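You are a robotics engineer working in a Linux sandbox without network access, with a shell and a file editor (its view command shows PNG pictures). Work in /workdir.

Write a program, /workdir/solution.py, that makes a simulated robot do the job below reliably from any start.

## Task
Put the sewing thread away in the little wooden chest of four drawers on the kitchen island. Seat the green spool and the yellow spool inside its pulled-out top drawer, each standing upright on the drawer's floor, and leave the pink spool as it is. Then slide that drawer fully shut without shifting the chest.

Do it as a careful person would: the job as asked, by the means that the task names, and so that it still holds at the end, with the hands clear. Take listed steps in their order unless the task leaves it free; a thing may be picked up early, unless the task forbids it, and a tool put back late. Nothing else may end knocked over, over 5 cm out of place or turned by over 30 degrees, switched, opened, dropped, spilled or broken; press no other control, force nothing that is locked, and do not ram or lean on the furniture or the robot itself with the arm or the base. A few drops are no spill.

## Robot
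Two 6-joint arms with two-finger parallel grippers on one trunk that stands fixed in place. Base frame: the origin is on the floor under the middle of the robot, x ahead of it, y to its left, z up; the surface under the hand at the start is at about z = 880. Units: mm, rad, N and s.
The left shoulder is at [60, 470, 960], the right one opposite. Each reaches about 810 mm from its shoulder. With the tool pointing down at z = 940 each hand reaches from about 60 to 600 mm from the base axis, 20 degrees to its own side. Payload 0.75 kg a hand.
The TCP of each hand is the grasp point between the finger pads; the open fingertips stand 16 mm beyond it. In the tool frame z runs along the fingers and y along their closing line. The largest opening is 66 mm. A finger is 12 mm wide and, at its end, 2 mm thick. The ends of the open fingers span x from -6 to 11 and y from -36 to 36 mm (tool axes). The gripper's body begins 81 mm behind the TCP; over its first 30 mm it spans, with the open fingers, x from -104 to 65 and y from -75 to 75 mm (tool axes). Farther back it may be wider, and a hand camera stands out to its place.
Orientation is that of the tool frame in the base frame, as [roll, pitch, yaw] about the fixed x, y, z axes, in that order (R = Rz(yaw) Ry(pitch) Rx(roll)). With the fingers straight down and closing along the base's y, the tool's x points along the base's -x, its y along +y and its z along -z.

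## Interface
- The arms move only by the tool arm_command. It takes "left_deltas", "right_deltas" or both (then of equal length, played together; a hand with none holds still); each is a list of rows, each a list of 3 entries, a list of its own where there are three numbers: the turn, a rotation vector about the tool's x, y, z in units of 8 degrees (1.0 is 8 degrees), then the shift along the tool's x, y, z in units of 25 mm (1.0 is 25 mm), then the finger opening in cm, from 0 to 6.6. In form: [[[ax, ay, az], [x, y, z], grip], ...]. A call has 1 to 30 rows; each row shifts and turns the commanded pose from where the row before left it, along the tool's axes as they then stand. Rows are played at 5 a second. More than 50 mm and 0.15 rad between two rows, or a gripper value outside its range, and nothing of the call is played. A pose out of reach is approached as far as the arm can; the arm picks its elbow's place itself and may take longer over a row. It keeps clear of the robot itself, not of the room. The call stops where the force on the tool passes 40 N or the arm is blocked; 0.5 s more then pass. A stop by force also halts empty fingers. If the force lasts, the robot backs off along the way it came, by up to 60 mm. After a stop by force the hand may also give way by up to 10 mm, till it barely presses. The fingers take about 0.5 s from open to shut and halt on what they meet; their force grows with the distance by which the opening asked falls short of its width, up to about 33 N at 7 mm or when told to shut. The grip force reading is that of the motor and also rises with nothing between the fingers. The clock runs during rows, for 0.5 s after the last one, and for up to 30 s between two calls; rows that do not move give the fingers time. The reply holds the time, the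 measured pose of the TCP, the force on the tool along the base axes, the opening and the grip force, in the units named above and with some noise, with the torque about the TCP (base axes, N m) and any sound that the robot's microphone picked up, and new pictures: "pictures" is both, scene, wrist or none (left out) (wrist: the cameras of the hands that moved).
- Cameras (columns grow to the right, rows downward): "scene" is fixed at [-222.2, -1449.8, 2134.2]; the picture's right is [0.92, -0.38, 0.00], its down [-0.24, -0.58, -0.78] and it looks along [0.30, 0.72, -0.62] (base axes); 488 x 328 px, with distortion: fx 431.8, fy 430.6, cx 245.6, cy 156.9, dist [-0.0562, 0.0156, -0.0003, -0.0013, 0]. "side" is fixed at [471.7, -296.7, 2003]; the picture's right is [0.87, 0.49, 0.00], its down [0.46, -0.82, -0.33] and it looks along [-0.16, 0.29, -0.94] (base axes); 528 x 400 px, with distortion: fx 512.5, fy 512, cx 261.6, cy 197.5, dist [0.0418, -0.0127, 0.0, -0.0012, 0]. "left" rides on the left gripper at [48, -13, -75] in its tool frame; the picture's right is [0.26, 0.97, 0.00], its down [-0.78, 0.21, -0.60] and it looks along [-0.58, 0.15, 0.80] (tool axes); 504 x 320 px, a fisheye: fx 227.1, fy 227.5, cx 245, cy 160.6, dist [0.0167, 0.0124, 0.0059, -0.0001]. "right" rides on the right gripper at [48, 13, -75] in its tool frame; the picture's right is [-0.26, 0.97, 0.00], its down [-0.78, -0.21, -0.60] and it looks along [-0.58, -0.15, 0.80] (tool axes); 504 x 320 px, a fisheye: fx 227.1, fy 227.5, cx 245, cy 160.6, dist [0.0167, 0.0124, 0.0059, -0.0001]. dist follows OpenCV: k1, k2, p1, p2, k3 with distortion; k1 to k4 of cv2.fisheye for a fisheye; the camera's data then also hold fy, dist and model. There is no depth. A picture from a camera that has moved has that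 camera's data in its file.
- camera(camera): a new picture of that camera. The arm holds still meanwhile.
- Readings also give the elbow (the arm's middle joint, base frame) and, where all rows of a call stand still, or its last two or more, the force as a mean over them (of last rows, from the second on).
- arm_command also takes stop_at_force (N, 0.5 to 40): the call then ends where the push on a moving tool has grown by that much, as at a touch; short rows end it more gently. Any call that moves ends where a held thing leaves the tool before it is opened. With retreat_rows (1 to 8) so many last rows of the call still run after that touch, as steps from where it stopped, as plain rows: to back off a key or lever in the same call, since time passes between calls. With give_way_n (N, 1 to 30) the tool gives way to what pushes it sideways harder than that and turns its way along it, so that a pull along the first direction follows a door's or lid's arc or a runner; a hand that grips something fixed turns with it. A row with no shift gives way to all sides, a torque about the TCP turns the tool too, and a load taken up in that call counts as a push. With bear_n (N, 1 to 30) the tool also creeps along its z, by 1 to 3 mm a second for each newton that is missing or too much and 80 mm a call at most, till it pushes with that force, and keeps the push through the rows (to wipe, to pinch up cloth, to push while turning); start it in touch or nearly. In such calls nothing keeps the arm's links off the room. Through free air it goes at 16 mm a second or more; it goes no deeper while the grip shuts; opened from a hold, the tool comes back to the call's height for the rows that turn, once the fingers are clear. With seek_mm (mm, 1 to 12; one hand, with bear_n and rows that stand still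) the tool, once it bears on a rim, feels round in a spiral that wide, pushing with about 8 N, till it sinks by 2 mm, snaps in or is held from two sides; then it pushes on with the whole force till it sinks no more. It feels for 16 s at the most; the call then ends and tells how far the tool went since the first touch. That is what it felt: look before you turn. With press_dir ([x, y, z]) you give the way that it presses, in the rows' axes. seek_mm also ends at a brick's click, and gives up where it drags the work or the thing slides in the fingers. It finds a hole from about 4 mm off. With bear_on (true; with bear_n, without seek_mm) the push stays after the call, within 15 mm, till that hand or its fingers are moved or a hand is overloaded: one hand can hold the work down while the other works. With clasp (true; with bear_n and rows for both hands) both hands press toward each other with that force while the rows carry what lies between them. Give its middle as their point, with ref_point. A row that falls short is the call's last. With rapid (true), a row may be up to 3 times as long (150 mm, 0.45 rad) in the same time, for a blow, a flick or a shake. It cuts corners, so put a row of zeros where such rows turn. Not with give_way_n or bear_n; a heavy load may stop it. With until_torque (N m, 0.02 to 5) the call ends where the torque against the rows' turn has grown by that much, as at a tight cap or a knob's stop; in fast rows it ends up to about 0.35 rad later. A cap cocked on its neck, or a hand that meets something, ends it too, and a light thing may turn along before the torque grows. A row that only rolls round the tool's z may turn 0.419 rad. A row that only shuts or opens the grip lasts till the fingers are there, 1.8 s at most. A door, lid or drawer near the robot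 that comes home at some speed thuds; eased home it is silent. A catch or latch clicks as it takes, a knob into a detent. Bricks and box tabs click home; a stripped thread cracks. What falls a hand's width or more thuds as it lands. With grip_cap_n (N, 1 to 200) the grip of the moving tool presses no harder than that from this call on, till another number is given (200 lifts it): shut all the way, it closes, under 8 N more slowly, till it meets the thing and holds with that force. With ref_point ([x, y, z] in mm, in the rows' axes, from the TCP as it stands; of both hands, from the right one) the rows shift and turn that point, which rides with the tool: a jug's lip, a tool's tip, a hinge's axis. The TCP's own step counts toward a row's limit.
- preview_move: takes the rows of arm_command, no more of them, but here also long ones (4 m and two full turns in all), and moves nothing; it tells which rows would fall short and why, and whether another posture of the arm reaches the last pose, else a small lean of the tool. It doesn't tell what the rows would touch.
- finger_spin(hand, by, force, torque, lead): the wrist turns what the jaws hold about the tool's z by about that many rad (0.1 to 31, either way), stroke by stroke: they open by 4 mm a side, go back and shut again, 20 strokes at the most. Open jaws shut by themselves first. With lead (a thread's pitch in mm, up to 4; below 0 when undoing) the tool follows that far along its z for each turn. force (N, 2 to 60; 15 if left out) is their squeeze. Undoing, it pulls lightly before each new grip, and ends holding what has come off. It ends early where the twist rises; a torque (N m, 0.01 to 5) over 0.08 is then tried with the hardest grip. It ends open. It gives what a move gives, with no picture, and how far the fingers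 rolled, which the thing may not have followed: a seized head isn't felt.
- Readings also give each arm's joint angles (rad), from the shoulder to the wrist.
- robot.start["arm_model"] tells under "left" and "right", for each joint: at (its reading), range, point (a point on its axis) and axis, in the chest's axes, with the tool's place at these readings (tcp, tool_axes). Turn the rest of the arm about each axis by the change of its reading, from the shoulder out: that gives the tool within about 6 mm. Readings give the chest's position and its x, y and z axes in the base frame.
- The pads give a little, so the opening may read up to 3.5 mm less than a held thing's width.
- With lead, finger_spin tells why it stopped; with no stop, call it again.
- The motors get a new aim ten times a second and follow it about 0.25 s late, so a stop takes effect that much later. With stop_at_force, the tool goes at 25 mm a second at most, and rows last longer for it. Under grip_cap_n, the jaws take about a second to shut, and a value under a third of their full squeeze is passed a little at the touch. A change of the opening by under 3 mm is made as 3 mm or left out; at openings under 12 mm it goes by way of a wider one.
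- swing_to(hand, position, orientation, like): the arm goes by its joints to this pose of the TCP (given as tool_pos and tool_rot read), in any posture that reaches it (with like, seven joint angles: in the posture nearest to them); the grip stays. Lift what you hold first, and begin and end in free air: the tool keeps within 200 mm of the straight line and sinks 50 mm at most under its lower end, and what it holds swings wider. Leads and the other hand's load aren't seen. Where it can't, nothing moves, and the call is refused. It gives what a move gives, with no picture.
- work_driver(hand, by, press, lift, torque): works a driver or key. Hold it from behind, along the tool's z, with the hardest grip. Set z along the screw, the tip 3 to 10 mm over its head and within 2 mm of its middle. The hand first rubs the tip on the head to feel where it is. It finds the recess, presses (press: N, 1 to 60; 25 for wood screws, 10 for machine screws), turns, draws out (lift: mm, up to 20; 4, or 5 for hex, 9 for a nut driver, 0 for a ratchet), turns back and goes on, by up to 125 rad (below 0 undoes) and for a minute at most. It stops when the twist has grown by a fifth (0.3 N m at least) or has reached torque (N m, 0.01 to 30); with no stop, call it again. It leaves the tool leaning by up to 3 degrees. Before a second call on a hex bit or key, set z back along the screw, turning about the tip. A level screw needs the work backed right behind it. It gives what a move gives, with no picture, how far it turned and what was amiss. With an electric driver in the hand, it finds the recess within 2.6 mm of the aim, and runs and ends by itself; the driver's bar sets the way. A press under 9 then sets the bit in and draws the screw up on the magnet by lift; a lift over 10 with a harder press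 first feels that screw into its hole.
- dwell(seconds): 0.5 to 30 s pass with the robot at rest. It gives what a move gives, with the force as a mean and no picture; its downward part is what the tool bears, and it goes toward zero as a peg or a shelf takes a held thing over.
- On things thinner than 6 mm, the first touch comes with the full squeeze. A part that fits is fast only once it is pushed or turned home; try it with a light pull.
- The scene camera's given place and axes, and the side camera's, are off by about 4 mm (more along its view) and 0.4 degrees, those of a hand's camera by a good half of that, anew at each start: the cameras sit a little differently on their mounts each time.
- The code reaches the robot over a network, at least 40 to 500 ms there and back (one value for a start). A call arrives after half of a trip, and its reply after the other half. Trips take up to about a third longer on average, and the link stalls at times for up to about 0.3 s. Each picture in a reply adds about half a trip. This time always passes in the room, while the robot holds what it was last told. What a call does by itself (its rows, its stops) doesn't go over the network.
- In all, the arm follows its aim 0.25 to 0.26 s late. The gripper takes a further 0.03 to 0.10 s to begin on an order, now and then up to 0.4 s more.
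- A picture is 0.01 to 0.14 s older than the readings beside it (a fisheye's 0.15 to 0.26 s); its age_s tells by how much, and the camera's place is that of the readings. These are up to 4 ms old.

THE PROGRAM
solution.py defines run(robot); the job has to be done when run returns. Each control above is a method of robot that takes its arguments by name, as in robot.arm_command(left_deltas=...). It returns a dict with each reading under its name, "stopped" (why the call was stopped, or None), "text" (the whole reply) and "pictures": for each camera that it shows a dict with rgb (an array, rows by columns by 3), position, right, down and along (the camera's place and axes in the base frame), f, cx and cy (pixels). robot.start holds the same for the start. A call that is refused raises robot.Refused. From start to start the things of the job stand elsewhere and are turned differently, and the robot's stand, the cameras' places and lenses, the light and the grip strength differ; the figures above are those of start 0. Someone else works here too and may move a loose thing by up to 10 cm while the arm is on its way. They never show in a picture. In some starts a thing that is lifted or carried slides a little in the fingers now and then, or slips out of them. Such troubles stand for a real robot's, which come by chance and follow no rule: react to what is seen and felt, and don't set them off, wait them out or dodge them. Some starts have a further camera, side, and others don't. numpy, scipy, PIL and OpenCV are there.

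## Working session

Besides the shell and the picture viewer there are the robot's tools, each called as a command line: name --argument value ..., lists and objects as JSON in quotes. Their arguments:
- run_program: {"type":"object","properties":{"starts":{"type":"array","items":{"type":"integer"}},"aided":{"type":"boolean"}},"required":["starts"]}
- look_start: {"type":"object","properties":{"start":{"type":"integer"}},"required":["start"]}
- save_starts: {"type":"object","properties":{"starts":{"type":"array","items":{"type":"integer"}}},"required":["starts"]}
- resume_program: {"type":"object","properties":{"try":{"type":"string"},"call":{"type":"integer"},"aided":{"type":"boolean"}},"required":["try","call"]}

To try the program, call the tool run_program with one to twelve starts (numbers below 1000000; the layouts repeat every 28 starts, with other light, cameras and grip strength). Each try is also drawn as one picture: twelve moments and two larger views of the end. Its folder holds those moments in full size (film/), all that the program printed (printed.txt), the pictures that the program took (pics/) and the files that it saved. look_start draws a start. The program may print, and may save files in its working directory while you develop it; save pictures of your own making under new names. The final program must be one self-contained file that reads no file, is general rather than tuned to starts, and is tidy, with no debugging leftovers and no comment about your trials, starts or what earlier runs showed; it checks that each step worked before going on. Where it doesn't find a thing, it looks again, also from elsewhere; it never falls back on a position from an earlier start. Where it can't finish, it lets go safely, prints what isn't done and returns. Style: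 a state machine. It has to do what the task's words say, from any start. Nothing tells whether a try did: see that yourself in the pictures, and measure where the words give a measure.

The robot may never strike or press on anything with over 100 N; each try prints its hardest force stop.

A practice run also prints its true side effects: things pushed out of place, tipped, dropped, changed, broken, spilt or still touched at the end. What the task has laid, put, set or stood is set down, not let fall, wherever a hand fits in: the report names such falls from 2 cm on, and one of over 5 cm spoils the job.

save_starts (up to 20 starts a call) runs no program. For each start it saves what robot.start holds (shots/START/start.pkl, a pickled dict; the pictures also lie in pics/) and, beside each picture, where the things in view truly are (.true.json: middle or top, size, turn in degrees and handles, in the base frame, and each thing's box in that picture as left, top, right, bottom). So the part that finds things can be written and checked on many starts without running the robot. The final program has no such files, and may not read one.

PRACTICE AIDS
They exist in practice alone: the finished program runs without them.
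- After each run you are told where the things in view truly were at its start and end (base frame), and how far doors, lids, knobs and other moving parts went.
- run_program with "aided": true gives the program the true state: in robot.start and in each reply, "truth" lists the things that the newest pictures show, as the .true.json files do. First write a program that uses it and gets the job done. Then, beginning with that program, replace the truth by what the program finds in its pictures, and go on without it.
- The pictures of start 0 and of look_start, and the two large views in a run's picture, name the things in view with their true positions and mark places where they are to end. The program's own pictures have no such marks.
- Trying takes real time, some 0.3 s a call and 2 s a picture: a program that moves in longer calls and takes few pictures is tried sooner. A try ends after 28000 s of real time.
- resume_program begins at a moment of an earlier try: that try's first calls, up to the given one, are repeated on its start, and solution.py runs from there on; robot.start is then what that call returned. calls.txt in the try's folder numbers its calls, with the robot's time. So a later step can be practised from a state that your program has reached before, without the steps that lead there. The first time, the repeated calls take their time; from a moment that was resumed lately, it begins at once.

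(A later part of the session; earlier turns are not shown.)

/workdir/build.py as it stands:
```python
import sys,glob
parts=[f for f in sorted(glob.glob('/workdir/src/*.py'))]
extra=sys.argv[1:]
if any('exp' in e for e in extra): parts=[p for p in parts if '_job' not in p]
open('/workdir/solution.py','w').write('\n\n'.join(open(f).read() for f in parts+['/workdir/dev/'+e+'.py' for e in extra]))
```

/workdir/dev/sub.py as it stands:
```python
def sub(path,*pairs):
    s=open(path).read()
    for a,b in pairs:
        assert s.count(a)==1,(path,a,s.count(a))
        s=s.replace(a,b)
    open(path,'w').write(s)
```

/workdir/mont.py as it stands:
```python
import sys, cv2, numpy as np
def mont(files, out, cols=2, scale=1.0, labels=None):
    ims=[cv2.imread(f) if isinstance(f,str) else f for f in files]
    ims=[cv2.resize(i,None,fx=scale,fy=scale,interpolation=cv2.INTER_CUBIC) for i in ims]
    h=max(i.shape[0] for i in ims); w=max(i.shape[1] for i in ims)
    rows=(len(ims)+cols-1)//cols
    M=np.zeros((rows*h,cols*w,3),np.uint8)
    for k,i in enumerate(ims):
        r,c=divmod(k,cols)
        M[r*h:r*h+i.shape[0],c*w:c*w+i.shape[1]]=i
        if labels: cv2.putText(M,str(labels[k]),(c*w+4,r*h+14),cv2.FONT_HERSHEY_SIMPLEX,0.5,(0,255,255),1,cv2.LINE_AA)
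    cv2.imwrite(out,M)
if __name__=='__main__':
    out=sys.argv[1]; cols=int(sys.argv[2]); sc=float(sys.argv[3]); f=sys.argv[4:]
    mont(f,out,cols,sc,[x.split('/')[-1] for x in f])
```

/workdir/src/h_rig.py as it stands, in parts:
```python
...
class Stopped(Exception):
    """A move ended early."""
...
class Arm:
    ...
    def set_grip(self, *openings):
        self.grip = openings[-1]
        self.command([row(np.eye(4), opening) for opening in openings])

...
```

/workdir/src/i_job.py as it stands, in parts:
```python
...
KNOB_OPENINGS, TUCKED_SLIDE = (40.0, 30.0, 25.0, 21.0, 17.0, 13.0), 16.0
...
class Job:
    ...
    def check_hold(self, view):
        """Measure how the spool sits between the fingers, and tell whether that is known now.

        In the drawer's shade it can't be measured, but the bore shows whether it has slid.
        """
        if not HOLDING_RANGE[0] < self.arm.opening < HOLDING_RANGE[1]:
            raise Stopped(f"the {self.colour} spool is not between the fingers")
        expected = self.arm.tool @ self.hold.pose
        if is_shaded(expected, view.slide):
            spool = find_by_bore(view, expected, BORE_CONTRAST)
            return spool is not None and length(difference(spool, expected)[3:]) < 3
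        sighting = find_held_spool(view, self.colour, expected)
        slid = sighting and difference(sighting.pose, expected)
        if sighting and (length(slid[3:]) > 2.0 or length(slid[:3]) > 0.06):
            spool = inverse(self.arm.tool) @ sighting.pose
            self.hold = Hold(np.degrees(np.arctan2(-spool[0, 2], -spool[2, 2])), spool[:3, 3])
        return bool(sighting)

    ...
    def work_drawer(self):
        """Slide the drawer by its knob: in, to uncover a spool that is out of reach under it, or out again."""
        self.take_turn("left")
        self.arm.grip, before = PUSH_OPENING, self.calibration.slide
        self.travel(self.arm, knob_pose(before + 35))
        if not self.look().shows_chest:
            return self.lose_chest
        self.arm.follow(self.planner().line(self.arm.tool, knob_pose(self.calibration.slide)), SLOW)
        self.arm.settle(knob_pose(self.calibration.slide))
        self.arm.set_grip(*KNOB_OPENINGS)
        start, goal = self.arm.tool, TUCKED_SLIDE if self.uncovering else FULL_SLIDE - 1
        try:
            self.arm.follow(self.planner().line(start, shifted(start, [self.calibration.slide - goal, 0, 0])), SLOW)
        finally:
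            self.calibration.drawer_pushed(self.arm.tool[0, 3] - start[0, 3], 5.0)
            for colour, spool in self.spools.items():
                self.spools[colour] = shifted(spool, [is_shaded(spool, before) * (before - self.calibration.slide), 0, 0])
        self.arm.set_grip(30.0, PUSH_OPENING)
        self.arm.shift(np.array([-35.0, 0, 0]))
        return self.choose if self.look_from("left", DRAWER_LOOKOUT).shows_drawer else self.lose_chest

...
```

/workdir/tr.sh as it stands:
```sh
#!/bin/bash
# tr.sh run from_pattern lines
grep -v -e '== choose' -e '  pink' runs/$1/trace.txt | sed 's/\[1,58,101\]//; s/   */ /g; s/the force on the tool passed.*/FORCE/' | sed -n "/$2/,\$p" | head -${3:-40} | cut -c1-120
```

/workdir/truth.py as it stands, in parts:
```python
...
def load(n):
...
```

run_program --starts '[1017,1031,1024]' --aided true

```text
start 1017: the program ran to its end; ended at 253 s after 141 calls; force stops 0; side effects: none; picture: runs/015_start1017/film.png
truly, at the start (base frame, mm): thread spool middle [343.0, -165.0, 901.0], turned -11.0 degrees; thread drawer top [381.0, 50.0, 959.0], turned -90.0 degrees; thread spool middle [324.0, 94.0, 901.0], turned -23.0 degrees; thread drawer middle [357.0, 50.0, 976.0], slid to 112.0 (shut 0.0, open 112.0); thread spool middle [421.0, 58.0, 981.0], turned -180.0 degrees; buttons drawer middle [469.0, -50.0, 976.0], slid to 0.0 (shut 0.0, open 112.0); button middle [493.0, -50.0, 962.0], turned -180.0 degrees; coins drawer middle [469.0, -50.0, 911.0], slid to 0.0 (shut 0.0, open 112.0); pegs drawer middle [469.0, 50.0, 911.0], slid to 0.0 (shut 0.0, open 112.0); little sewing chest middle [500.0, 0.0, 953.0], turned -90.0 degrees; ice dish middle [400.0, 400.0, 898.0], turned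 90.0 degrees; tableware top drawer middle [390.0, -220.0, 748.0], slid to 0.0 (shut 0.0, open 276.0); seasoning top drawer middle [388.0, 220.0, 729.0], slid to 0.0 (shut 0.0, open 276.0); lettuce heart middle [644.0, -177.0, 898.0], turned 83.0 degrees; noodle bowl middle [645.0, -200.0, 921.0], turned 90.0 degrees; lettuce heart middle [644.0, -212.0, 899.0], turned 89.0 degrees
truly, at the end (base frame, mm): thread spool middle [482.0, 59.0, 981.0], turned -11.0 degrees; thread spool middle [445.0, 50.0, 981.0], turned 28.0 degrees; thread drawer middle [469.0, 50.0, 976.0], slid to 0.0 (shut 0.0, open 112.0); ice dish middle [400.0, 400.0, 898.0], turned 90.0 degrees; white radish piece middle [400.0, 550.0, 930.0], turned 90.0 degrees; vacuum pump middle [388.0, 700.0, 1039.0], slid to -0.0 (shut 0.0, open 34.0); buttons drawer middle [469.0, -50.0, 976.0], slid to 0.0 (shut 0.0, open 112.0); vacuum keeper lid middle [402.0, 700.0, 975.0], turned to -0.0 degrees (shut 0.0, open 100.0); tableware top drawer middle [390.0, -220.0, 748.0], slid to 0.0 (shut 0.0, open 276.0); coins drawer middle [469.0, -50.0, 911.0], slid to 0.0 (shut 0.0, open 112.0); pegs drawer middle [469.0, 50.0, 911.0], slid to 0.0 (shut 0.0, open 112.0)
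truly, parts that move: thread drawer slides from 0 (shut) to 112 (open) mm: 112 at the start, -0 to 112 on the way, 0 at the end; buttons drawer slides from 0 (shut) to 112 (open) mm: 0 at the start, 0 to 0 on the way, 0 at the end; coins drawer slides from 0 (shut) to 112 (open) mm: 0 at the start, 0 to 0 on the way, 0 at the end; pegs drawer slides from 0 (shut) to 112 (open) mm: 0 at the start, 0 to 0 on the way, 0 at the end; tableware top drawer slides from 0 (shut) to 276 (open) mm: 0 at the start, 0 to 0 on the way, 0 at the end; seasoning top drawer slides from 0 (shut) to 276 (open) mm: 0 at the start, 0 to 0 on the way, 0 at the end; vacuum pump slides from 0 (shut) to 34 (open) mm: -0 at the start, -0 to -0 on the way, -0 at the end; vacuum keeper lid turns from 0 (shut) to 100 (open) degrees: -0 at the start, -0 to -0 on the way, -0 at the end
Done: both spools stand in the drawer, and it is shut.
surv reac gras carr set_ rele veri reac work reac sear reac gras carr set_ rele veri work reac gras carr set_ rele veri insp meet push ease ease ease with fini

start 1031: the program ran to its end; ended at 271 s after 159 calls; force stops 0; side effects: none; picture: runs/015_start1031/film.png
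truly, at the start (base frame, mm): thread spool middle [314.0, -111.0, 901.0], turned 99.0 degrees; thread drawer top [381.0, 0.0, 959.0], turned -90.0 degrees; thread spool middle [459.0, 178.0, 901.0], turned 122.0 degrees; thread drawer middle [357.0, 0.0, 976.0], slid to 112.0 (shut 0.0, open 112.0); thread spool middle [421.0, 8.0, 981.0], turned 180.0 degrees; buttons drawer middle [469.0, -100.0, 976.0], slid to 0.0 (shut 0.0, open 112.0); coins drawer middle [469.0, -100.0, 911.0], slid to 0.0 (shut 0.0, open 112.0); ice dish middle [400.0, 350.0, 898.0], turned 90.0 degrees; little sewing chest middle [500.0, -50.0, 953.0], turned -90.0 degrees; pegs drawer middle [469.0, 0.0, 911.0], slid to 0.0 (shut 0.0, open 112.0); seasoning top drawer middle [388.0, 170.0, 729.0], slid to 0.0 (shut 0.0, open 276.0); white radish piece middle [400.0, 500.0, 930.0], turned 90.0 degrees; tableware top drawer middle [390.0, -270.0, 748.0], slid to 0.0 (shut 0.0, open 276.0); pickling cucumber middle [671.0, 248.0, 903.0], turned 90.0 degrees; mandarin half middle [680.0, 138.0, 902.0], turned 90.0 degrees; pickling cucumber middle [671.0, 294.0, 903.0], turned 82.0 degrees
truly, at the end (base frame, mm): thread spool middle [483.0, 3.0, 981.0], turned 95.0 degrees; thread spool middle [446.0, -1.0, 981.0], turned 163.0 degrees; thread drawer middle [469.0, 0.0, 976.0], slid to 0.0 (shut 0.0, open 112.0); ice dish middle [400.0, 350.0, 898.0], turned 90.0 degrees; white radish piece middle [400.0, 500.0, 930.0], turned 90.0 degrees; vacuum pump middle [388.0, 650.0, 1039.0], slid to -0.0 (shut 0.0, open 34.0); buttons drawer middle [469.0, -100.0, 976.0], slid to 0.0 (shut 0.0, open 112.0); vacuum keeper lid middle [403.0, 650.0, 975.0], turned to -0.0 degrees (shut 0.0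, open 100.0); tableware top drawer middle [390.0, -270.0, 748.0], slid to 0.0 (shut 0.0, open 276.0); coins drawer middle [469.0, -100.0, 911.0], slid to 0.0 (shut 0.0, open 112.0); pegs drawer middle [469.0, 0.0, 911.0], slid to 0.0 (shut 0.0, open 112.0)
truly, parts that move: thread drawer slides from 0 (shut) to 112 (open) mm: 112 at the start, -0 to 112 on the way, 0 at the end; buttons drawer slides from 0 (shut) to 112 (open) mm: 0 at the start, 0 to 0 on the way, 0 at the end; coins drawer slides from 0 (shut) to 112 (open) mm: 0 at the start, 0 to 0 on the way, 0 at the end; pegs drawer slides from 0 (shut) to 112 (open) mm: 0 at the start, 0 to 0 on the way, 0 at the end; seasoning top drawer slides from 0 (shut) to 276 (open) mm: 0 at the start, 0 to 0 on the way, 0 at the end; tableware top drawer slides from 0 (shut) to 276 (open) mm: 0 at the start, 0 to 0 on the way, 0 at the end; vacuum pump slides from 0 (shut) to 34 (open) mm: -0 at the start, -0 to -0 on the way, -0 at the end; vacuum keeper lid turns from 0 (shut) to 100 (open) degrees: -0 at the start, -0 to -0 on the way, -0 at the end
Done: both spools stand in the drawer, and it is shut.
surv reac work reac gras carr set_ rele veri work reac gras carr set_ carr set_ carr set_ rele veri reac gras carr set_ rele veri insp meet push ease ease ease with fini

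start 1024: the program ran to its end; ended at 272 s after 151 calls; force stops 0; side effects: none; picture: runs/015_start1024/film.png
truly, at the start (base frame, mm): thread spool middle [449.0, -308.0, 901.0], turned 140.0 degrees; thread drawer top [381.0, 0.0, 959.0], turned -90.0 degrees; thread spool middle [324.0, 46.0, 901.0], turned -1.0 degrees; thread drawer middle [357.0, 0.0, 976.0], slid to 112.0 (shut 0.0, open 112.0); thread spool middle [421.0, 8.0, 981.0], turned -180.0 degrees; buttons drawer middle [469.0, -100.0, 976.0], slid to 0.0 (shut 0.0, open 112.0); pegs drawer middle [469.0, 0.0, 911.0], slid to 0.0 (shut 0.0, open 112.0); coins drawer middle [469.0, -100.0, 911.0], slid to 0.0 (shut 0.0, open 112.0); little sewing chest middle [500.0, -50.0, 953.0], turned -90.0 degrees; ice dish middle [400.0, 350.0, 898.0], turned 90.0 degrees; seasoning top drawer middle [388.0, 170.0, 729.0], slid to 0.0 (shut 0.0, open 276.0); tableware top drawer middle [390.0, -270.0, 748.0], slid to 0.0 (shut 0.0, open 276.0); lettuce heart middle [644.0, -227.0, 898.0], turned 83.0 degrees; noodle bowl middle [645.0, -250.0, 921.0], turned 90.0 degrees; yuzu half middle [680.0, 82.0, 902.0], turned 90.0 degrees; mandarin half middle [680.0, 138.0, 902.0], turned 90.0 degrees
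truly, at the end (base frame, mm): thread spool middle [479.0, 4.0, 981.0], turned 180.0 degrees; thread spool middle [442.0, 2.0, 981.0], turned 65.0 degrees; thread drawer middle [468.0, -1.0, 976.0], slid to 0.0 (shut 0.0, open 112.0); ice dish middle [400.0, 350.0, 898.0], turned 90.0 degrees; white radish piece middle [400.0, 500.0, 930.0], turned 90.0 degrees; vacuum pump middle [388.0, 650.0, 1039.0], slid to -0.0 (shut 0.0, open 34.0); buttons drawer middle [469.0, -101.0, 976.0], slid to 0.0 (shut 0.0, open 112.0); vacuum keeper lid middle [402.0, 650.0, 975.0], turned to -0.0 degrees (shut 0.0, open 100.0); tableware top drawer middle [390.0, -270.0, 748.0], slid to 0.0 (shut 0.0, open 276.0); coins drawer middle [469.0, -101.0, 911.0], slid to 0.0 (shut 0.0, open 112.0); pegs drawer middle [468.0, -1.0, 911.0], slid to 0.0 (shut 0.0, open 112.0)
truly, parts that move: thread drawer slides from 0 (shut) to 112 (open) mm: 112 at the start, -0 to 112 on the way, 0 at the end; buttons drawer slides from 0 (shut) to 112 (open) mm: 0 at the start, 0 to 0 on the way, 0 at the end; pegs drawer slides from 0 (shut) to 112 (open) mm: 0 at the start, 0 to 0 on the way, 0 at the end; coins drawer slides from 0 (shut) to 112 (open) mm: 0 at the start, 0 to 0 on the way, 0 at the end; seasoning top drawer slides from 0 (shut) to 276 (open) mm: 0 at the start, 0 to 0 on the way, 0 at the end; tableware top drawer slides from 0 (shut) to 276 (open) mm: 0 at the start, 0 to 0 on the way, 0 at the end; tableware second drawer slides from 0 (shut) to 276 (open) mm: 0 at the start, 0 to 0 on the way, 0 at the end; vacuum pump slides from 0 (shut) to 34 (open) mm: -0 at the start, -0 to -0 on the way, -0 at the end
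Done: both spools stand in the drawer, and it is shut.
surv reac gras carr set_ rele veri reac work reac reac gras carr set_ rele veri work reac reac gras carr set_ carr set_ rele veri insp meet push ease ease ease with fini
```

```bash
cd /workdir && for r in 015_start1017 015_start1031 015_start1024; do echo $r; awk '/^== /{p=($2=="work_drawer")} p' runs/$r/trace.txt | sed 's/   */ /g; s/\[[-0-9]*,[-0-9]*,[0-9]*\]t\?[0-9]* \?//g' | cut -c1-90; done; python3 - <<'E'
import pickle
for r in ('015_start1017','015_start1031','015_start1024'):
    log,D=pickle.load(open(f'/workdir/runs/{r}/log.pkl','rb'))
    print([x[2]['left_opening'] for x in log if x[0]=='arm_command' and 'left_deltas' in x[1] and x[1]['left_deltas'][-1][2]==1.3])
E
./tr.sh 015_start1031 'place h.* 101' 50 | grep -v move | cut -c1-110 | head -24
```

```text
015_start1017
== work_drawer yellow c37
 move c38 r [-190. -340. 250.] err [-0.4 -4.9 1. ] 0.7
 move c39 l [-175. 50. 106.] err [ 2.6 2.8 -2.2] 0.6
 v14 c40 l ok 74/79 s112.3 
 move c41 l [-140. 50. 106.] err [1.6 0.6 0.9] 0.9
 move c42 l [-140. 50. 106.] err [ 0.5 0.2 -3.5] 0.5
 move c43 l [-140. 50. 106.] err [-1.7 -0.5 -0.4] 0.4
 move c44 l [-140. 50. 106.] err [-0.9 0.3 1.6] 0.3
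 move c46 l [-43. 50. 110.] err [-0.4 1.1 0.4] 0.4
 move c49 l [-60. 110. 200.] err [-4.2 7.8 9.9] 0.9
 v15 c51 l ok 289/405 s16.8 slide 16.7
== work_drawer yellow c80
 move c81 l [-79. 50. 106.] err [0.2 1.8 2.6] 0.5
 v27 c82 l ok 192/268 s16.7 slide 16.7
 move c83 l [-44. 50. 106.] err [ 2.3 0.7 -2. ] 0.3
 move c84 l [-44. 50. 106.] err [ 0.4 -0.3 -2.8] 0.4
 move c85 l [-44. 50. 106.] err [-0.7 -0.5 -0. ] 0.1
 move c87 l [-140. 50. 106.] err [ 3.6 -0.4 -0.3] 0.9
 move c90 l [-60. 110. 200.] err [-0.3 2.7 -3.2] 0.3
 v28 c92 l ok 305/397 s107.6 slide 107.3
015_start1031
== work_drawer green c10
 move c11 r [-190. -340. 250.] err [ 1.8 1.1 -1.8] 0.7
 move c12 l [-176. 50. 106.] err [-0.4 2. -2. ] 0.9
 v4 c13 l ok 74/80 s113.2 
 move c14 l [-140. 50. 106.] err [ 0.8 -0.4 -1.4] 0.3
 move c15 l [-140. 50. 106.] err [-0. -0.9 -0.7] 0.3
 move c17 l [-44. 50. 106.] err [-0.6 1.2 -0. ] 0.6
 move c20 l [-60. 110. 200.] err [-5.2 5.1 14.7] 1.0
 v5 c22 l ok 329/406 s16.2 slide 15.7
== work_drawer green c52
 move c53 r [-190. -340. 250.] err [-1.9 -0.7 -1.5] 0.8
 move c54 l [-78. 50. 106.] err [ 1.9 3.5 -3. ] 1.1
 v16 c55 l ok 201/257 s16.1 slide 15.7
 move c56 l [-43. 50. 106.] err [ 0.1 -0.7 1.1] 0.1
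 move c57 l [-43. 50. 106.] err [ 0.5 0.2 -1.5] 0.3
 move c58 l [-43. 50. 106.] err [0.5 0.3 1. ] 0.5
 move c60 l [-138. 51. 109.] err [ 2.1 -1.7 0.6] 0.8
 move c63 l [-60. 110. 200.] err [-0.9 1.9 -0.9] 0.6
 v17 c65 l ok 334/406 s108.4 slide 108.7
015_start1024
== work_drawer yellow c37
 move c38 r [-190. -340. 250.] err [-2.1 -2. 0.7] 0.4
 move c39 l [-175. 50. 106.] err [ 1.4 -0.4 3.5] 0.7
 v14 c40 l ok 59/97 s112.5 
 move c41 l [-140. 50. 106.] err [ 0.8 -0.7 -1.1] 0.3
 move c42 l [-140. 50. 106.] err [ 1. 0.7 -2. ] 0.5
 move c43 l [-140. 50. 106.] err [ 0.1 1.4 -4. ] 0.7
 move c44 l [-140. 50. 106.] err [-1.1 -0.6 2.5] 0.4
 move c46 l [-44. 47. 112.] err [ 1.6 2.5 -0.1] 0.8
 move c49 l [-60. 110. 200.] err [-3.3 7.4 12.1] 1.3
 v15 c51 l ok 304/413 s14.5 slide 14.3 CHEST [ 0. -1. 0.]
== work_drawer yellow c82
 move c83 l [-77. 50. 106.] err [-1.5 0.4 0.4] 0.1
 v26 c84 l ok 179/266 s14.4 slide 14.3 CHEST [ 0. -1. 0.]
 move c85 l [-42. 50. 106.] err [0.5 0.1 0.5] 0.4
 move c87 l [-137. 50. 107.] err [ 0.8 0.3 -0.7] 0.9
 move c90 l [-60. 110. 200.] err [ 1.7 -0.1 -1.4] 0.6
 v27 c92 l ok 319/408 s108.8 slide 109.6 CHEST [-1. 0. 0.]
[16.9, 16.9, 16.9, 16.9]
[16.7, 16.7, 16.7, 16.7]
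[16.7, 16.7, 16.7, 16.7]
 place h 50 [-45.4 53.7 101. ] room 11.1 spare 8
== set_down green c79
 v21 c80 r ok 171/195 s108.4 [-45,57,189]t10 [39,228,21] [4,57,101] slide 108.7
 held [-46.1 55.6 190.1] t11 in tool [ 8. -0.1 18.5] 13 0.77 0.24 op 24.7
 v22 c82 r ok 205/246 s108.6 [-45,54,145]t4 [39,228,21] [4,57,101] slide 108.7
 held [-44.1 54.4 148.3] t6 in tool [ 7.8 -0.1 18.9] 13 0.95 0.05 op 24.7
 v23 c84 r ok 213/267 s108.8 [-46,54,117]t1 [39,228,21] [4,57,101] slide 108.7
 bore [-45. 54.6 119. ] -> [-2.1 -2.3 -0. ] c0.4
== carry green c84
 place h 50 [-45.8 53.7 101. ] room 11.3 spare 10
== set_down green c87
 v24 c88 r ok 187/216 s108.9 [-45,55,184]t9 [39,228,21] [4,57,101] slide 108.7
 held [-45.4 54.8 183.9] t11 in tool [ 8. -0.1 18.4] 13 0.77 0.24 op 24.7
 v25 c90 r ok 201/247 s108.9 [-46,55,157]t5 [39,228,21] [4,57,101] slide 108.7
 held [-45.5 54.9 156.8] t6 in tool [ 7.8 -0.1 18.9] 13 0.95 0.06 op 24.7
 v26 c92 r ok 199/265 s108.9 [-46,53,116]t1 [39,228,21] [4,57,101] slide 108.7
 bore [-45.8 53.8 116.7] -> [-2.1 -2.3 -0. ] c0.4
== carry green c92
 place h 50 [-45.9 53.7 101. ] room 11.3 spare 10
== set_down green c95
 v27 c96 r ok 174/193 s109.0 [-43,56,191]t10 [39,228,21] [4,57,101] slide 108.7
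 held [-44.9 55.1 188.3] t11 in tool [ 7.9 -0.1 18.5] 13 0.76 0.24 op 24.7
 v28 c98 r ok 208/248 s109.0 [-46,53,152]t4 [39,228,21] [4,57,101] slide 108.7
 held [-46.5 52.8 152.2] t6 in tool [ 7.8 -0.1 18.9] 13 0.95 0.05 op 24.7
```

```bash
cd /workdir && python3 - <<'E'
import sys; sys.path.insert(0,'dev')
from sub import sub
sub('src/i_job.py',
 ("[3:]) < 3\n","[3:]) < 4.5\n"),
 ('''        self.arm.set_grip(*KNOB_OPENINGS)
''','''        self.arm.set_grip(*KNOB_OPENINGS)
        if self.arm.opening < self.arm.grip + 1.5:
            raise Stopped("the knob is not between the fingers")
'''))
E
python3 build.py hook drop && python3 -c "import solution"
```

```text
(no output)
```

run_program --starts '[2016,2019,2021,2027]' --aided true

```text
start 2016: the program ran to its end; ended at 262 s after 148 calls; force stops 0; side effects: thread spool tipped; thread spool was dropped, not set down; picture: runs/016_start2016/film.png
truly, at the start (base frame, mm): thread spool middle [486.0, -203.0, 901.0], turned 19.0 degrees; thread spool middle [376.0, 217.0, 901.0], turned -152.0 degrees; thread drawer middle [357.0, 0.0, 976.0], slid to 112.0 (shut 0.0, open 112.0); thread spool middle [421.0, 8.0, 981.0], turned -180.0 degrees; buttons drawer middle [469.0, -100.0, 976.0], slid to 0.0 (shut 0.0, open 112.0); button middle [493.0, -100.0, 962.0], turned -180.0 degrees; coins drawer middle [469.0, -100.0, 911.0], slid to 0.0 (shut 0.0, open 112.0); little sewing chest middle [500.0, -50.0, 953.0], turned -90.0 degrees; pegs drawer middle [469.0, 0.0, 911.0], slid to 0.0 (shut 0.0, open 112.0); ice dish middle [400.0, 350.0, 898.0], turned 90.0 degrees; seasoning top drawer middle [388.0, 170.0, 729.0], slid to 0.0 (shut 0.0, open 276.0); tableware top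 drawer middle [390.0, -270.0, 748.0], slid to 0.0 (shut 0.0, open 276.0); lettuce heart middle [644.0, -227.0, 898.0], turned 83.0 degrees; noodle bowl middle [645.0, -250.0, 921.0], turned 90.0 degrees; white radish piece middle [400.0, 500.0, 930.0], turned 90.0 degrees; lettuce heart middle [644.0, -262.0, 899.0], turned 89.0 degrees
truly, at the end (base frame, mm): thread spool middle [563.0, -171.0, 894.0], turned -93.0 degrees; thread spool middle [376.0, 217.0, 901.0], turned -152.0 degrees; thread drawer middle [357.0, 0.0, 976.0], slid to 112.0 (shut 0.0, open 112.0); ice dish middle [400.0, 350.0, 898.0], turned 90.0 degrees; white radish piece middle [400.0, 500.0, 930.0], turned 90.0 degrees; thread spool middle [421.0, 8.0, 981.0], turned -180.0 degrees; vacuum pump middle [388.0, 650.0, 1039.0], slid to -0.0 (shut 0.0, open 34.0); buttons drawer middle [469.0, -100.0, 976.0], slid to 0.0 (shut 0.0, open 112.0); vacuum keeper lid middle [402.0, 650.0, 975.0], turned to -0.0 degrees (shut 0.0, open 100.0); tableware top drawer middle [390.0, -270.0, 748.0], slid to 0.0 (shut 0.0, open 276.0); pegs drawer middle [469.0, 0.0, 911.0], slid to 0.0 (shut 0.0, open 112.0); coins drawer middle [469.0, -100.0, 911.0], slid to 0.0 (shut 0.0, open 112.0); seasoning top drawer middle [388.0, 170.0, 729.0], slid to 0.0 (shut 0.0, open 276.0)
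truly, parts that move: thread drawer slides from 0 (shut) to 112 (open) mm: 112 at the start, 112 to 112 on the way, 112 at the end; buttons drawer slides from 0 (shut) to 112 (open) mm: 0 at the start, 0 to 0 on the way, 0 at the end; coins drawer slides from 0 (shut) to 112 (open) mm: 0 at the start, 0 to 0 on the way, 0 at the end; pegs drawer slides from 0 (shut) to 112 (open) mm: 0 at the start, 0 to 0 on the way, 0 at the end; seasoning top drawer slides from 0 (shut) to 276 (open) mm: 0 at the start, 0 to 0 on the way, 0 at the end; tableware top drawer slides from 0 (shut) to 276 (open) mm: 0 at the start, 0 to 0 on the way, 0 at the end; vacuum pump slides from 0 (shut) to 34 (open) mm: -0 at the start, -0 to -0 on the way, -0 at the end; vacuum keeper lid turns from 0 (shut) to 100 (open) degrees: -0 at the start, -0 to -0 on the way, -0 at the end
Stopped in 'carry': slipped
Not done, as the step 'choose' fails again and again: the green spool is not seated; the yellow spool is not seated; the drawer is not shut.
surv reac reac miss sear reac gras carr reco sear reac sear reac reac gras miss sear reac sear reac miss sear reac sear reac miss sear reac sear reac miss sear reac sear reac miss sear reac sear reac miss sear reac sear reac miss sear reac sear give fini

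start 2019: the program ran to its end; ended at 184 s after 109 calls; force stops 0; side effects: none; picture: runs/016_start2019/film.png
truly, at the start (base frame, mm): thread spool middle [520.0, -220.0, 901.0], turned 43.0 degrees; thread drawer top [381.0, 50.0, 959.0], turned -90.0 degrees; thread spool middle [308.0, 211.0, 901.0], turned 72.0 degrees; thread drawer middle [357.0, 50.0, 976.0], slid to 112.0 (shut 0.0, open 112.0); thread spool middle [421.0, 58.0, 981.0], turned 180.0 degrees; pegs drawer middle [469.0, 50.0, 911.0], slid to 0.0 (shut 0.0, open 112.0); buttons drawer middle [469.0, -50.0, 976.0], slid to 0.0 (shut 0.0, open 112.0); little sewing chest middle [500.0, 0.0, 953.0], turned -90.0 degrees; ice dish middle [400.0, 400.0, 898.0], turned 90.0 degrees; coins drawer middle [469.0, -50.0, 911.0], slid to 0.0 (shut 0.0, open 112.0); takoyaki dumpling middle [618.0, -664.0, 898.0], turned 92.0 degrees; takoyaki dumpling middle [625.0, -713.0, 901.0], turned 94.0 degrees; takoyaki dumpling middle [634.0, -749.0, 900.0], turned 88.0 degrees; oblong plate middle [630.0, -730.0, 888.0], turned 90.0 degrees; tea top drawer middle [388.0, -660.0, 729.0], slid to 0.0 (shut 0.0, open 276.0); takoyaki dumpling middle [634.0, -803.0, 901.0], turned 89.0 degrees
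truly, at the end (base frame, mm): thread spool middle [479.0, 65.0, 981.0], turned 94.0 degrees; thread spool middle [445.0, 49.0, 981.0], turned 122.0 degrees; thread drawer middle [469.0, 50.0, 976.0], slid to 0.0 (shut 0.0, open 112.0); ice dish middle [400.0, 400.0, 898.0], turned 90.0 degrees; white radish piece middle [400.0, 550.0, 930.0], turned 90.0 degrees; vacuum pump middle [388.0, 700.0, 1039.0], slid to -0.0 (shut 0.0, open 34.0); buttons drawer middle [469.0, -50.0, 976.0], slid to 0.0 (shut 0.0, open 112.0); vacuum keeper lid middle [403.0, 700.0, 975.0], turned to -0.0 degrees (shut 0.0, open 100.0); tableware top drawer middle [390.0, -220.0, 748.0], slid to 0.0 (shut 0.0, open 276.0); coins drawer middle [469.0, -50.0, 911.0], slid to 0.0 (shut 0.0, open 112.0); pegs drawer middle [469.0, 50.0, 911.0], slid to 0.0 (shut 0.0, open 112.0); thread spool middle [533.0, 58.0, 981.0], turned 180.0 degrees; release valve button middle [424.0, 722.0, 981.0], slid to -0.0 (shut 0.0, open 3.0)
truly, parts that move: thread drawer slides from 0 (shut) to 112 (open) mm: 112 at the start, -0 to 112 on the way, 0 at the end; pegs drawer slides from 0 (shut) to 112 (open) mm: 0 at the start, 0 to 0 on the way, 0 at the end; buttons drawer slides from 0 (shut) to 112 (open) mm: 0 at the start, 0 to 0 on the way, 0 at the end; coins drawer slides from 0 (shut) to 112 (open) mm: 0 at the start, 0 to 0 on the way, 0 at the end; tea top drawer slides from 0 (shut) to 276 (open) mm: 0 at the start, 0 to 0 on the way, 0 at the end; seasoning top drawer slides from 0 (shut) to 276 (open) mm: 0 at the start, 0 to 0 on the way, 0 at the end; tableware top drawer slides from 0 (shut) to 276 (open) mm: 0 at the start, 0 to 0 on the way, 0 at the end; vacuum pump slides from 0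 (shut) to 34 (open) mm: -0 at the start, -0 to -0 on the way, -0 at the end
Stopped in 'carry': slipped
Done: both spools stand in the drawer, and it is shut.
surv sear reac gras carr reco sear reac gras carr set_ rele veri reac gras carr set_ rele veri insp meet push ease ease ease with fini

start 2021: the program ran to its end; ended at 256 s after 141 calls; force stops 0; side effects: none; picture: runs/016_start2021/film.png
truly, at the start (base frame, mm): thread spool middle [349.0, -122.0, 901.0], turned 173.0 degrees; thread spool middle [498.0, 190.0, 901.0], turned -15.0 degrees; thread drawer middle [407.0, 50.0, 976.0], slid to 112.0 (shut 0.0, open 112.0); thread spool middle [471.0, 58.0, 981.0], turned -180.0 degrees; buttons drawer middle [519.0, -50.0, 976.0], slid to 0.0 (shut 0.0, open 112.0); pegs drawer middle [519.0, 50.0, 911.0], slid to 0.0 (shut 0.0, open 112.0); coins drawer middle [519.0, -50.0, 911.0], slid to 0.0 (shut 0.0, open 112.0); little sewing chest middle [550.0, 0.0, 953.0], turned -90.0 degrees; ice dish middle [450.0, 400.0, 898.0], turned 90.0 degrees; seasoning top drawer middle [438.0, 220.0, 729.0], slid to 0.0 (shut 0.0, open 276.0); tableware top drawer middle [440.0, -220.0, 748.0], slid to 0.0 (shut 0.0, open 276.0); white radish piece middle [450.0, 550.0, 930.0], turned 90.0 degrees
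truly, at the end (base frame, mm): thread spool middle [532.0, 61.0, 981.0], turned 132.0 degrees; thread spool middle [498.0, 51.0, 981.0], turned 26.0 degrees; thread drawer middle [519.0, 50.0, 976.0], slid to 0.0 (shut 0.0, open 112.0); ice dish middle [450.0, 400.0, 898.0], turned 90.0 degrees; white radish piece middle [450.0, 550.0, 930.0], turned 90.0 degrees; vacuum pump middle [438.0, 700.0, 1039.0], slid to -0.0 (shut 0.0, open 34.0); buttons drawer middle [519.0, -50.0, 976.0], slid to 0.0 (shut 0.0, open 112.0); vacuum keeper lid middle [452.0, 700.0, 975.0], turned to -0.0 degrees (shut 0.0, open 100.0); tableware top drawer middle [440.0, -220.0, 748.0], slid to 0.0 (shut 0.0, open 276.0); coins drawer middle [519.0, -50.0, 911.0], slid to 0.0 (shut 0.0, open 112.0); pegs drawer middle [519.0, 50.0, 911.0], slid to 0.0 (shut 0.0, open 112.0)
truly, parts that move: thread drawer slides from 0 (shut) to 112 (open) mm: 112 at the start, -0 to 112 on the way, 0 at the end; buttons drawer slides from 0 (shut) to 112 (open) mm: 0 at the start, 0 to 0 on the way, 0 at the end; pegs drawer slides from 0 (shut) to 112 (open) mm: 0 at the start, 0 to 0 on the way, 0 at the end; coins drawer slides from 0 (shut) to 112 (open) mm: 0 at the start, 0 to 0 on the way, 0 at the end; seasoning top drawer slides from 0 (shut) to 276 (open) mm: 0 at the start, 0 to 0 on the way, 0 at the end; tableware top drawer slides from 0 (shut) to 276 (open) mm: 0 at the start, 0 to 0 on the way, 0 at the end; tableware second drawer slides from 0 (shut) to 276 (open) mm: 0 at the start, 0 to 0 on the way, 0 at the end; vacuum pump slides from 0 (shut) to 34 (open) mm: -0 at the start, -0 to -0 on the way, -0 at the end
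Stopped in 'carry': slipped
Stopped in 'set_down': stopped in row 2 (right hand): the held thing left the tool; the commanded pose is now the measured one
Done: both spools stand in the drawer, and it is shut.
surv reac gras carr reco sear reac gras carr set_ reco sear reac gras carr set_ rele veri reac gras carr set_ rele veri insp meet push ease ease ease with fini

start 2027: the program ran to its end; ended at 351 s after 141 calls; force stops 0; side effects: thread spool tipped; thread spool was pushed out of place; thread spool was dropped, not set down; picture: runs/016_start2027/film.png
truly, at the start (base frame, mm): thread spool middle [331.0, -281.0, 901.0], turned 100.0 degrees; thread drawer top [381.0, 50.0, 959.0], turned -90.0 degrees; thread spool middle [387.0, 235.0, 901.0], turned 30.0 degrees; thread drawer middle [357.0, 50.0, 976.0], slid to 112.0 (shut 0.0, open 112.0); thread spool middle [421.0, 58.0, 981.0], turned 180.0 degrees; buttons drawer middle [469.0, -50.0, 976.0], slid to 0.0 (shut 0.0, open 112.0); pegs drawer middle [469.0, 50.0, 911.0], slid to 0.0 (shut 0.0, open 112.0); button middle [493.0, -50.0, 962.0], turned -180.0 degrees; coins drawer middle [469.0, -50.0, 911.0], slid to 0.0 (shut 0.0, open 112.0); little sewing chest middle [500.0, 0.0, 953.0], turned -90.0 degrees; ice dish middle [400.0, 400.0, 898.0], turned 90.0 degrees; seasoning top drawer middle [388.0, 220.0, 729.0], slid to 0.0 (shut 0.0, open 276.0); tableware top drawer middle [390.0, -220.0, 748.0], slid to 0.0 (shut 0.0, open 276.0); yuzu half middle [680.0, 132.0, 902.0], turned 90.0 degrees; mandarin half middle [680.0, 188.0, 902.0], turned 90.0 degrees; small plate middle [680.0, 160.0, 891.0], turned 90.0 degrees
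truly, at the end (base frame, mm): thread spool middle [364.0, 48.0, 974.0], turned 54.0 degrees; thread drawer top [381.0, 50.0, 959.0], turned -90.0 degrees; thread spool middle [387.0, 235.0, 901.0], turned 30.0 degrees; thread drawer middle [357.0, 50.0, 976.0], slid to 112.0 (shut 0.0, open 112.0); ice dish middle [400.0, 400.0, 898.0], turned 90.0 degrees; thread spool middle [422.0, 69.0, 981.0], turned -109.0 degrees; buttons drawer middle [469.0, -50.0, 976.0], slid to 0.0 (shut 0.0, open 112.0); tableware top drawer middle [390.0, -220.0, 748.0], slid to 0.0 (shut 0.0, open 276.0); pegs drawer middle [469.0, 50.0, 911.0], slid to 0.0 (shut 0.0, open 112.0); seasoning top drawer middle [388.0, 220.0, 729.0], slid to 0.0 (shut 0.0, open 276.0)
truly, parts that move: thread drawer slides from 0 (shut) to 112 (open) mm: 112 at the start, 112 to 112 on the way, 112 at the end; buttons drawer slides from 0 (shut) to 112 (open) mm: 0 at the start, 0 to 0 on the way, 0 at the end; pegs drawer slides from 0 (shut) to 112 (open) mm: 0 at the start, 0 to 0 on the way, 0 at the end; coins drawer slides from 0 (shut) to 112 (open) mm: 0 at the start, 0 to 0 on the way, 0 at the end; seasoning top drawer slides from 0 (shut) to 276 (open) mm: 0 at the start, 0 to 0 on the way, 0 at the end; tableware top drawer slides from 0 (shut) to 276 (open) mm: 0 at the start, 0 to 0 on the way, 0 at the end; tableware second drawer slides from 0 (shut) to 276 (open) mm: 0 at the start, 0 to 0 on the way, 0 at the end
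Stopped in 'carry': slipped
Not done, as the step 'choose' fails again and again: the green spool is not seated; the yellow spool is not seated; the drawer is not shut.
surv reac gras carr reco sear reac sear reac sear reac sear reac sear reac sear reac sear reac sear reac sear reac sear reac sear reac sear reac sear reac sear reac sear reac sear reac sear reac sear reac sear give fini
```

```bash
cd /workdir && f(){ ./tr.sh $1 'DROPPED' $2 | grep -v -e 'move' -e '^== ' | sed 's/ \[[-0-9]*,[-0-9]*,21\] *$//' | cut -c1-100; }; f 016_start2021 80; echo; f 016_start2016 62
```

```text
DROPPED [-119.7 -122.4 124.4]
 v7 c33 r ok 321/400 s112.2 [-36,-282,14]t90
 green [ -36.2 -281.5 14. ] LYING [-0.5 0.9] 0.90 0.22
 v8 c35 r ok 161/193 s112.2 [-36,-282,14]t90
 green [ -37.2 -284.5 14. ] LYING [-0.5 0.9] 0.89 0.24
 v9 c37 r no 0/0 s112.2 [-36,-282,14]t90
 green [ -37.6 -287. 13.8] LYING [-0.5 0.9] 0.87 0.18
 plan right tilt 45.0 h119 room 5.7 (-80, -210) worth -0.5
 v10 c43 r no 0/0 s112.2 [-36,-282,14]t90
 green [ -37.6 -287.4 13.6] LYING [-0.5 0.9] 0.87 0.17
 v11 c45 r no 0/0 s112.2 [-37,-284,14]t90
 held [ -39.5 -286.6 13. ] t77 in tool [ 1.1 -0.1 7.9] 32 0.96 0.05 op 21.3
 place h 30 [ -80. -210. 21.5] room 10.3 spare 244
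 v12 c50 r ok 177/254 s112.1 [-78,-207,184]t12
 held [ -80.1 -209.4 186.4] t0 in tool [ 1.1 -0.1 6.9] 33 0.83 0.18 op 21.1
 v13 c52 r no 19/39 s112.1 [-80,-206,72]t12
 held [ -81.7 -208.7 74.2] t1 in tool [ 0.5 -0.1 8.1] 34 0.96 0.05 op 21.1
 v14 c54 r no 12/47 s112.1 [-75,-208,36]t12
 held [ -77.2 -210.9 37.9] t1 in tool [ 0.5 -0.1 8.1] 34 0.96 0.04 op 21.1
 v15 c56 r ok 34/52 s112.2 [-78,-206,25]t12
 held [ -80.6 -208.6 29.1] t1 in tool [ 0.7 -0.1 7. ] 32 0.96 0.04 op 20.9
STOP 57 stopped in row 2 (right hand): the held thing left the tool; the commanded pose is now the m
 v16 c64 r ok 144/184 s112.3 [-81,-209,21]
 green [ -82.1 -210.3 21.5] 1.11 -0.09
 v17 c66 r ok 46/68 s112.2 [-81,-209,21]
 green [ -82.9 -210.6 21.4] 1.17 -0.17
 plan right tilt 40 h30 room 12.0 None worth 6.0
 v18 c71 r ok 46/71 s112.3 [-81,-209,21]
 green [ -78.9 -208.5 21.6] 1.19 -0.19
 v19 c74 r ok 29/53 s112.3 [-80,-211,22]
 held [ -79.2 -211.3 23.3] t3 in tool [12.7 -0.2 14.1] 37 0.97 0.03 op 23.8
 place h 80 [-49.3 61.7 101. ] room 7.2 spare 8
 v20 c78 r ok 75/99 s112.5 [-49,66,188]t4
 held [-49.4 65.5 187. ] t8 in tool [13.2 0. 12.7] 36 0.90 0.11 op 23.6
 v21 c80 r ok 111/156 s112.4 [-50,61,148]t1
 held [-50.5 60.8 148.5] t4 in tool [13.2 -0.1 12.7] 36 0.96 0.04 op 23.6
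 v22 c82 r ok 95/126 s112.5 [-49,62,116]t3

DROPPED [ 50.8 -187.9 210. ]
 v10 c39 r ok 73/76 s113.5 [145,-135,14]t90
 green [ 145.5 -137.3 14.1] LYING [ 1. -0.1] 0.87 0.26
 v11 c41 r ok 211/221 s113.5 [145,-135,14]t90
 green [ 153.4 -139. 21.5] 0.76 0.25
 v12 c43 r ok 352/418 s113.5 [145,-135,14]t90
 green [ 144.7 -136.1 14. ] LYING [-1. 0.2] 0.90 0.28
 v13 c45 r ok 74/76 s113.5 [145,-135,14]t90
 green [ 146.3 -135.5 14.1] LYING [ 1. -0.1] 0.88 0.26
 v14 c47 r ok 354/424 s113.5 [145,-135,14]t90
 green [ 156.5 -139.3 21.4] 0.73 0.29
 v15 c49 r ok 45/52 s113.6 [145,-135,14]t90
 green [ 144.3 -132.9 21.8] 0.72 0.30
 plan right tilt 25 h80 room 12.0 None worth 9.5
 v16 c51 r ok 31/44 s113.6 [145,-135,14]t90
 green [ 141.9 -131.4 21.6] 0.82 0.19
 plan right tilt 25 h80 room 12.0 None worth 9.5
 v17 c58 r no 10/25 s113.6 [145,-122,14]t90
 v18 c63 r ok 73/88 s113.6 [143,-121,14]t90
 green [ 142. -128.8 14. ] LYING [0.2 1. ] 0.78 0.37
 v19 c65 r ok 357/418 s113.7 [143,-121,14]t90
 green [ 154.5 -124.2 21.4] 0.76 0.24
 v20 c67 r ok 83/100 s113.7 [143,-121,14]t90
 green [ 143.5 -128.1 14. ] LYING [0.2 1. ] 0.78 0.37
 v21 c69 r ok 363/423 s113.7 [143,-121,14]t90
 green [ 153.5 -124.1 21.5] 0.77 0.23
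 v22 c71 r ok 34/56 s113.7 [143,-121,14]t90
 plan right tilt 25 h90 room 11.5 None worth 9.5
```

```bash
cd /workdir && f(){ ./tr.sh $1 'DROPPED' $2 | grep -v -e 'move' -e '^== ' | cut -c1-100; }; f 016_start2027 30; f 016_start2019 9; python3 mont.py v/m.png 2 0.6 runs/016_start2027/fit0{7,8}.jpg runs/016_start2016/fit1{4,6}.jpg
```

```text
DROPPED [-44.5 23.2 219.9]
 v7 c30 r ok 281/386 s113.3 [-56,48,94]t90 [-33,235,21] [2,69,101]
 green [-56. 49.5 93.5] LYING [ 0.9 -0.5] 0.90 0.19
 v8 c33 l ok 352/413 s112.8 [-56,48,94]t90 [-33,235,21] [2,69,101]
 green [-56.4 47.8 93.6] LYING [-0.8 0.6] 0.90 0.19
 v9 c35 l ok 295/402 s112.7 [-56,48,94]t90 [-33,235,21] [2,69,101]
 green [-56.8 48. 93.6] LYING [ 0.8 -0.6] 0.91 0.18
 v10 c38 r ok 266/374 s112.8 [-56,48,94]t90 [-33,235,21] [2,69,101]
 green [-55.1 49.5 93.5] LYING [-0.9 0.5] 0.89 0.20
 v11 c41 l ok 336/406 s112.7 [-56,48,94]t90 [-33,235,21] [2,69,101]
 green [-56.3 47.9 93.6] LYING [ 0.8 -0.6] 0.92 0.18
 v12 c44 r ok 268/380 s112.7 [-56,48,94]t90 [-33,235,21] [2,69,101]
DROPPED [ 98.7 -216.3 111. ]
 v8 c36 r ok 74/75 s112.4 [99,-219,21] [-112,211,21] 
 green [ 102.6 -217.5 21.5] 1.08 -0.05
```

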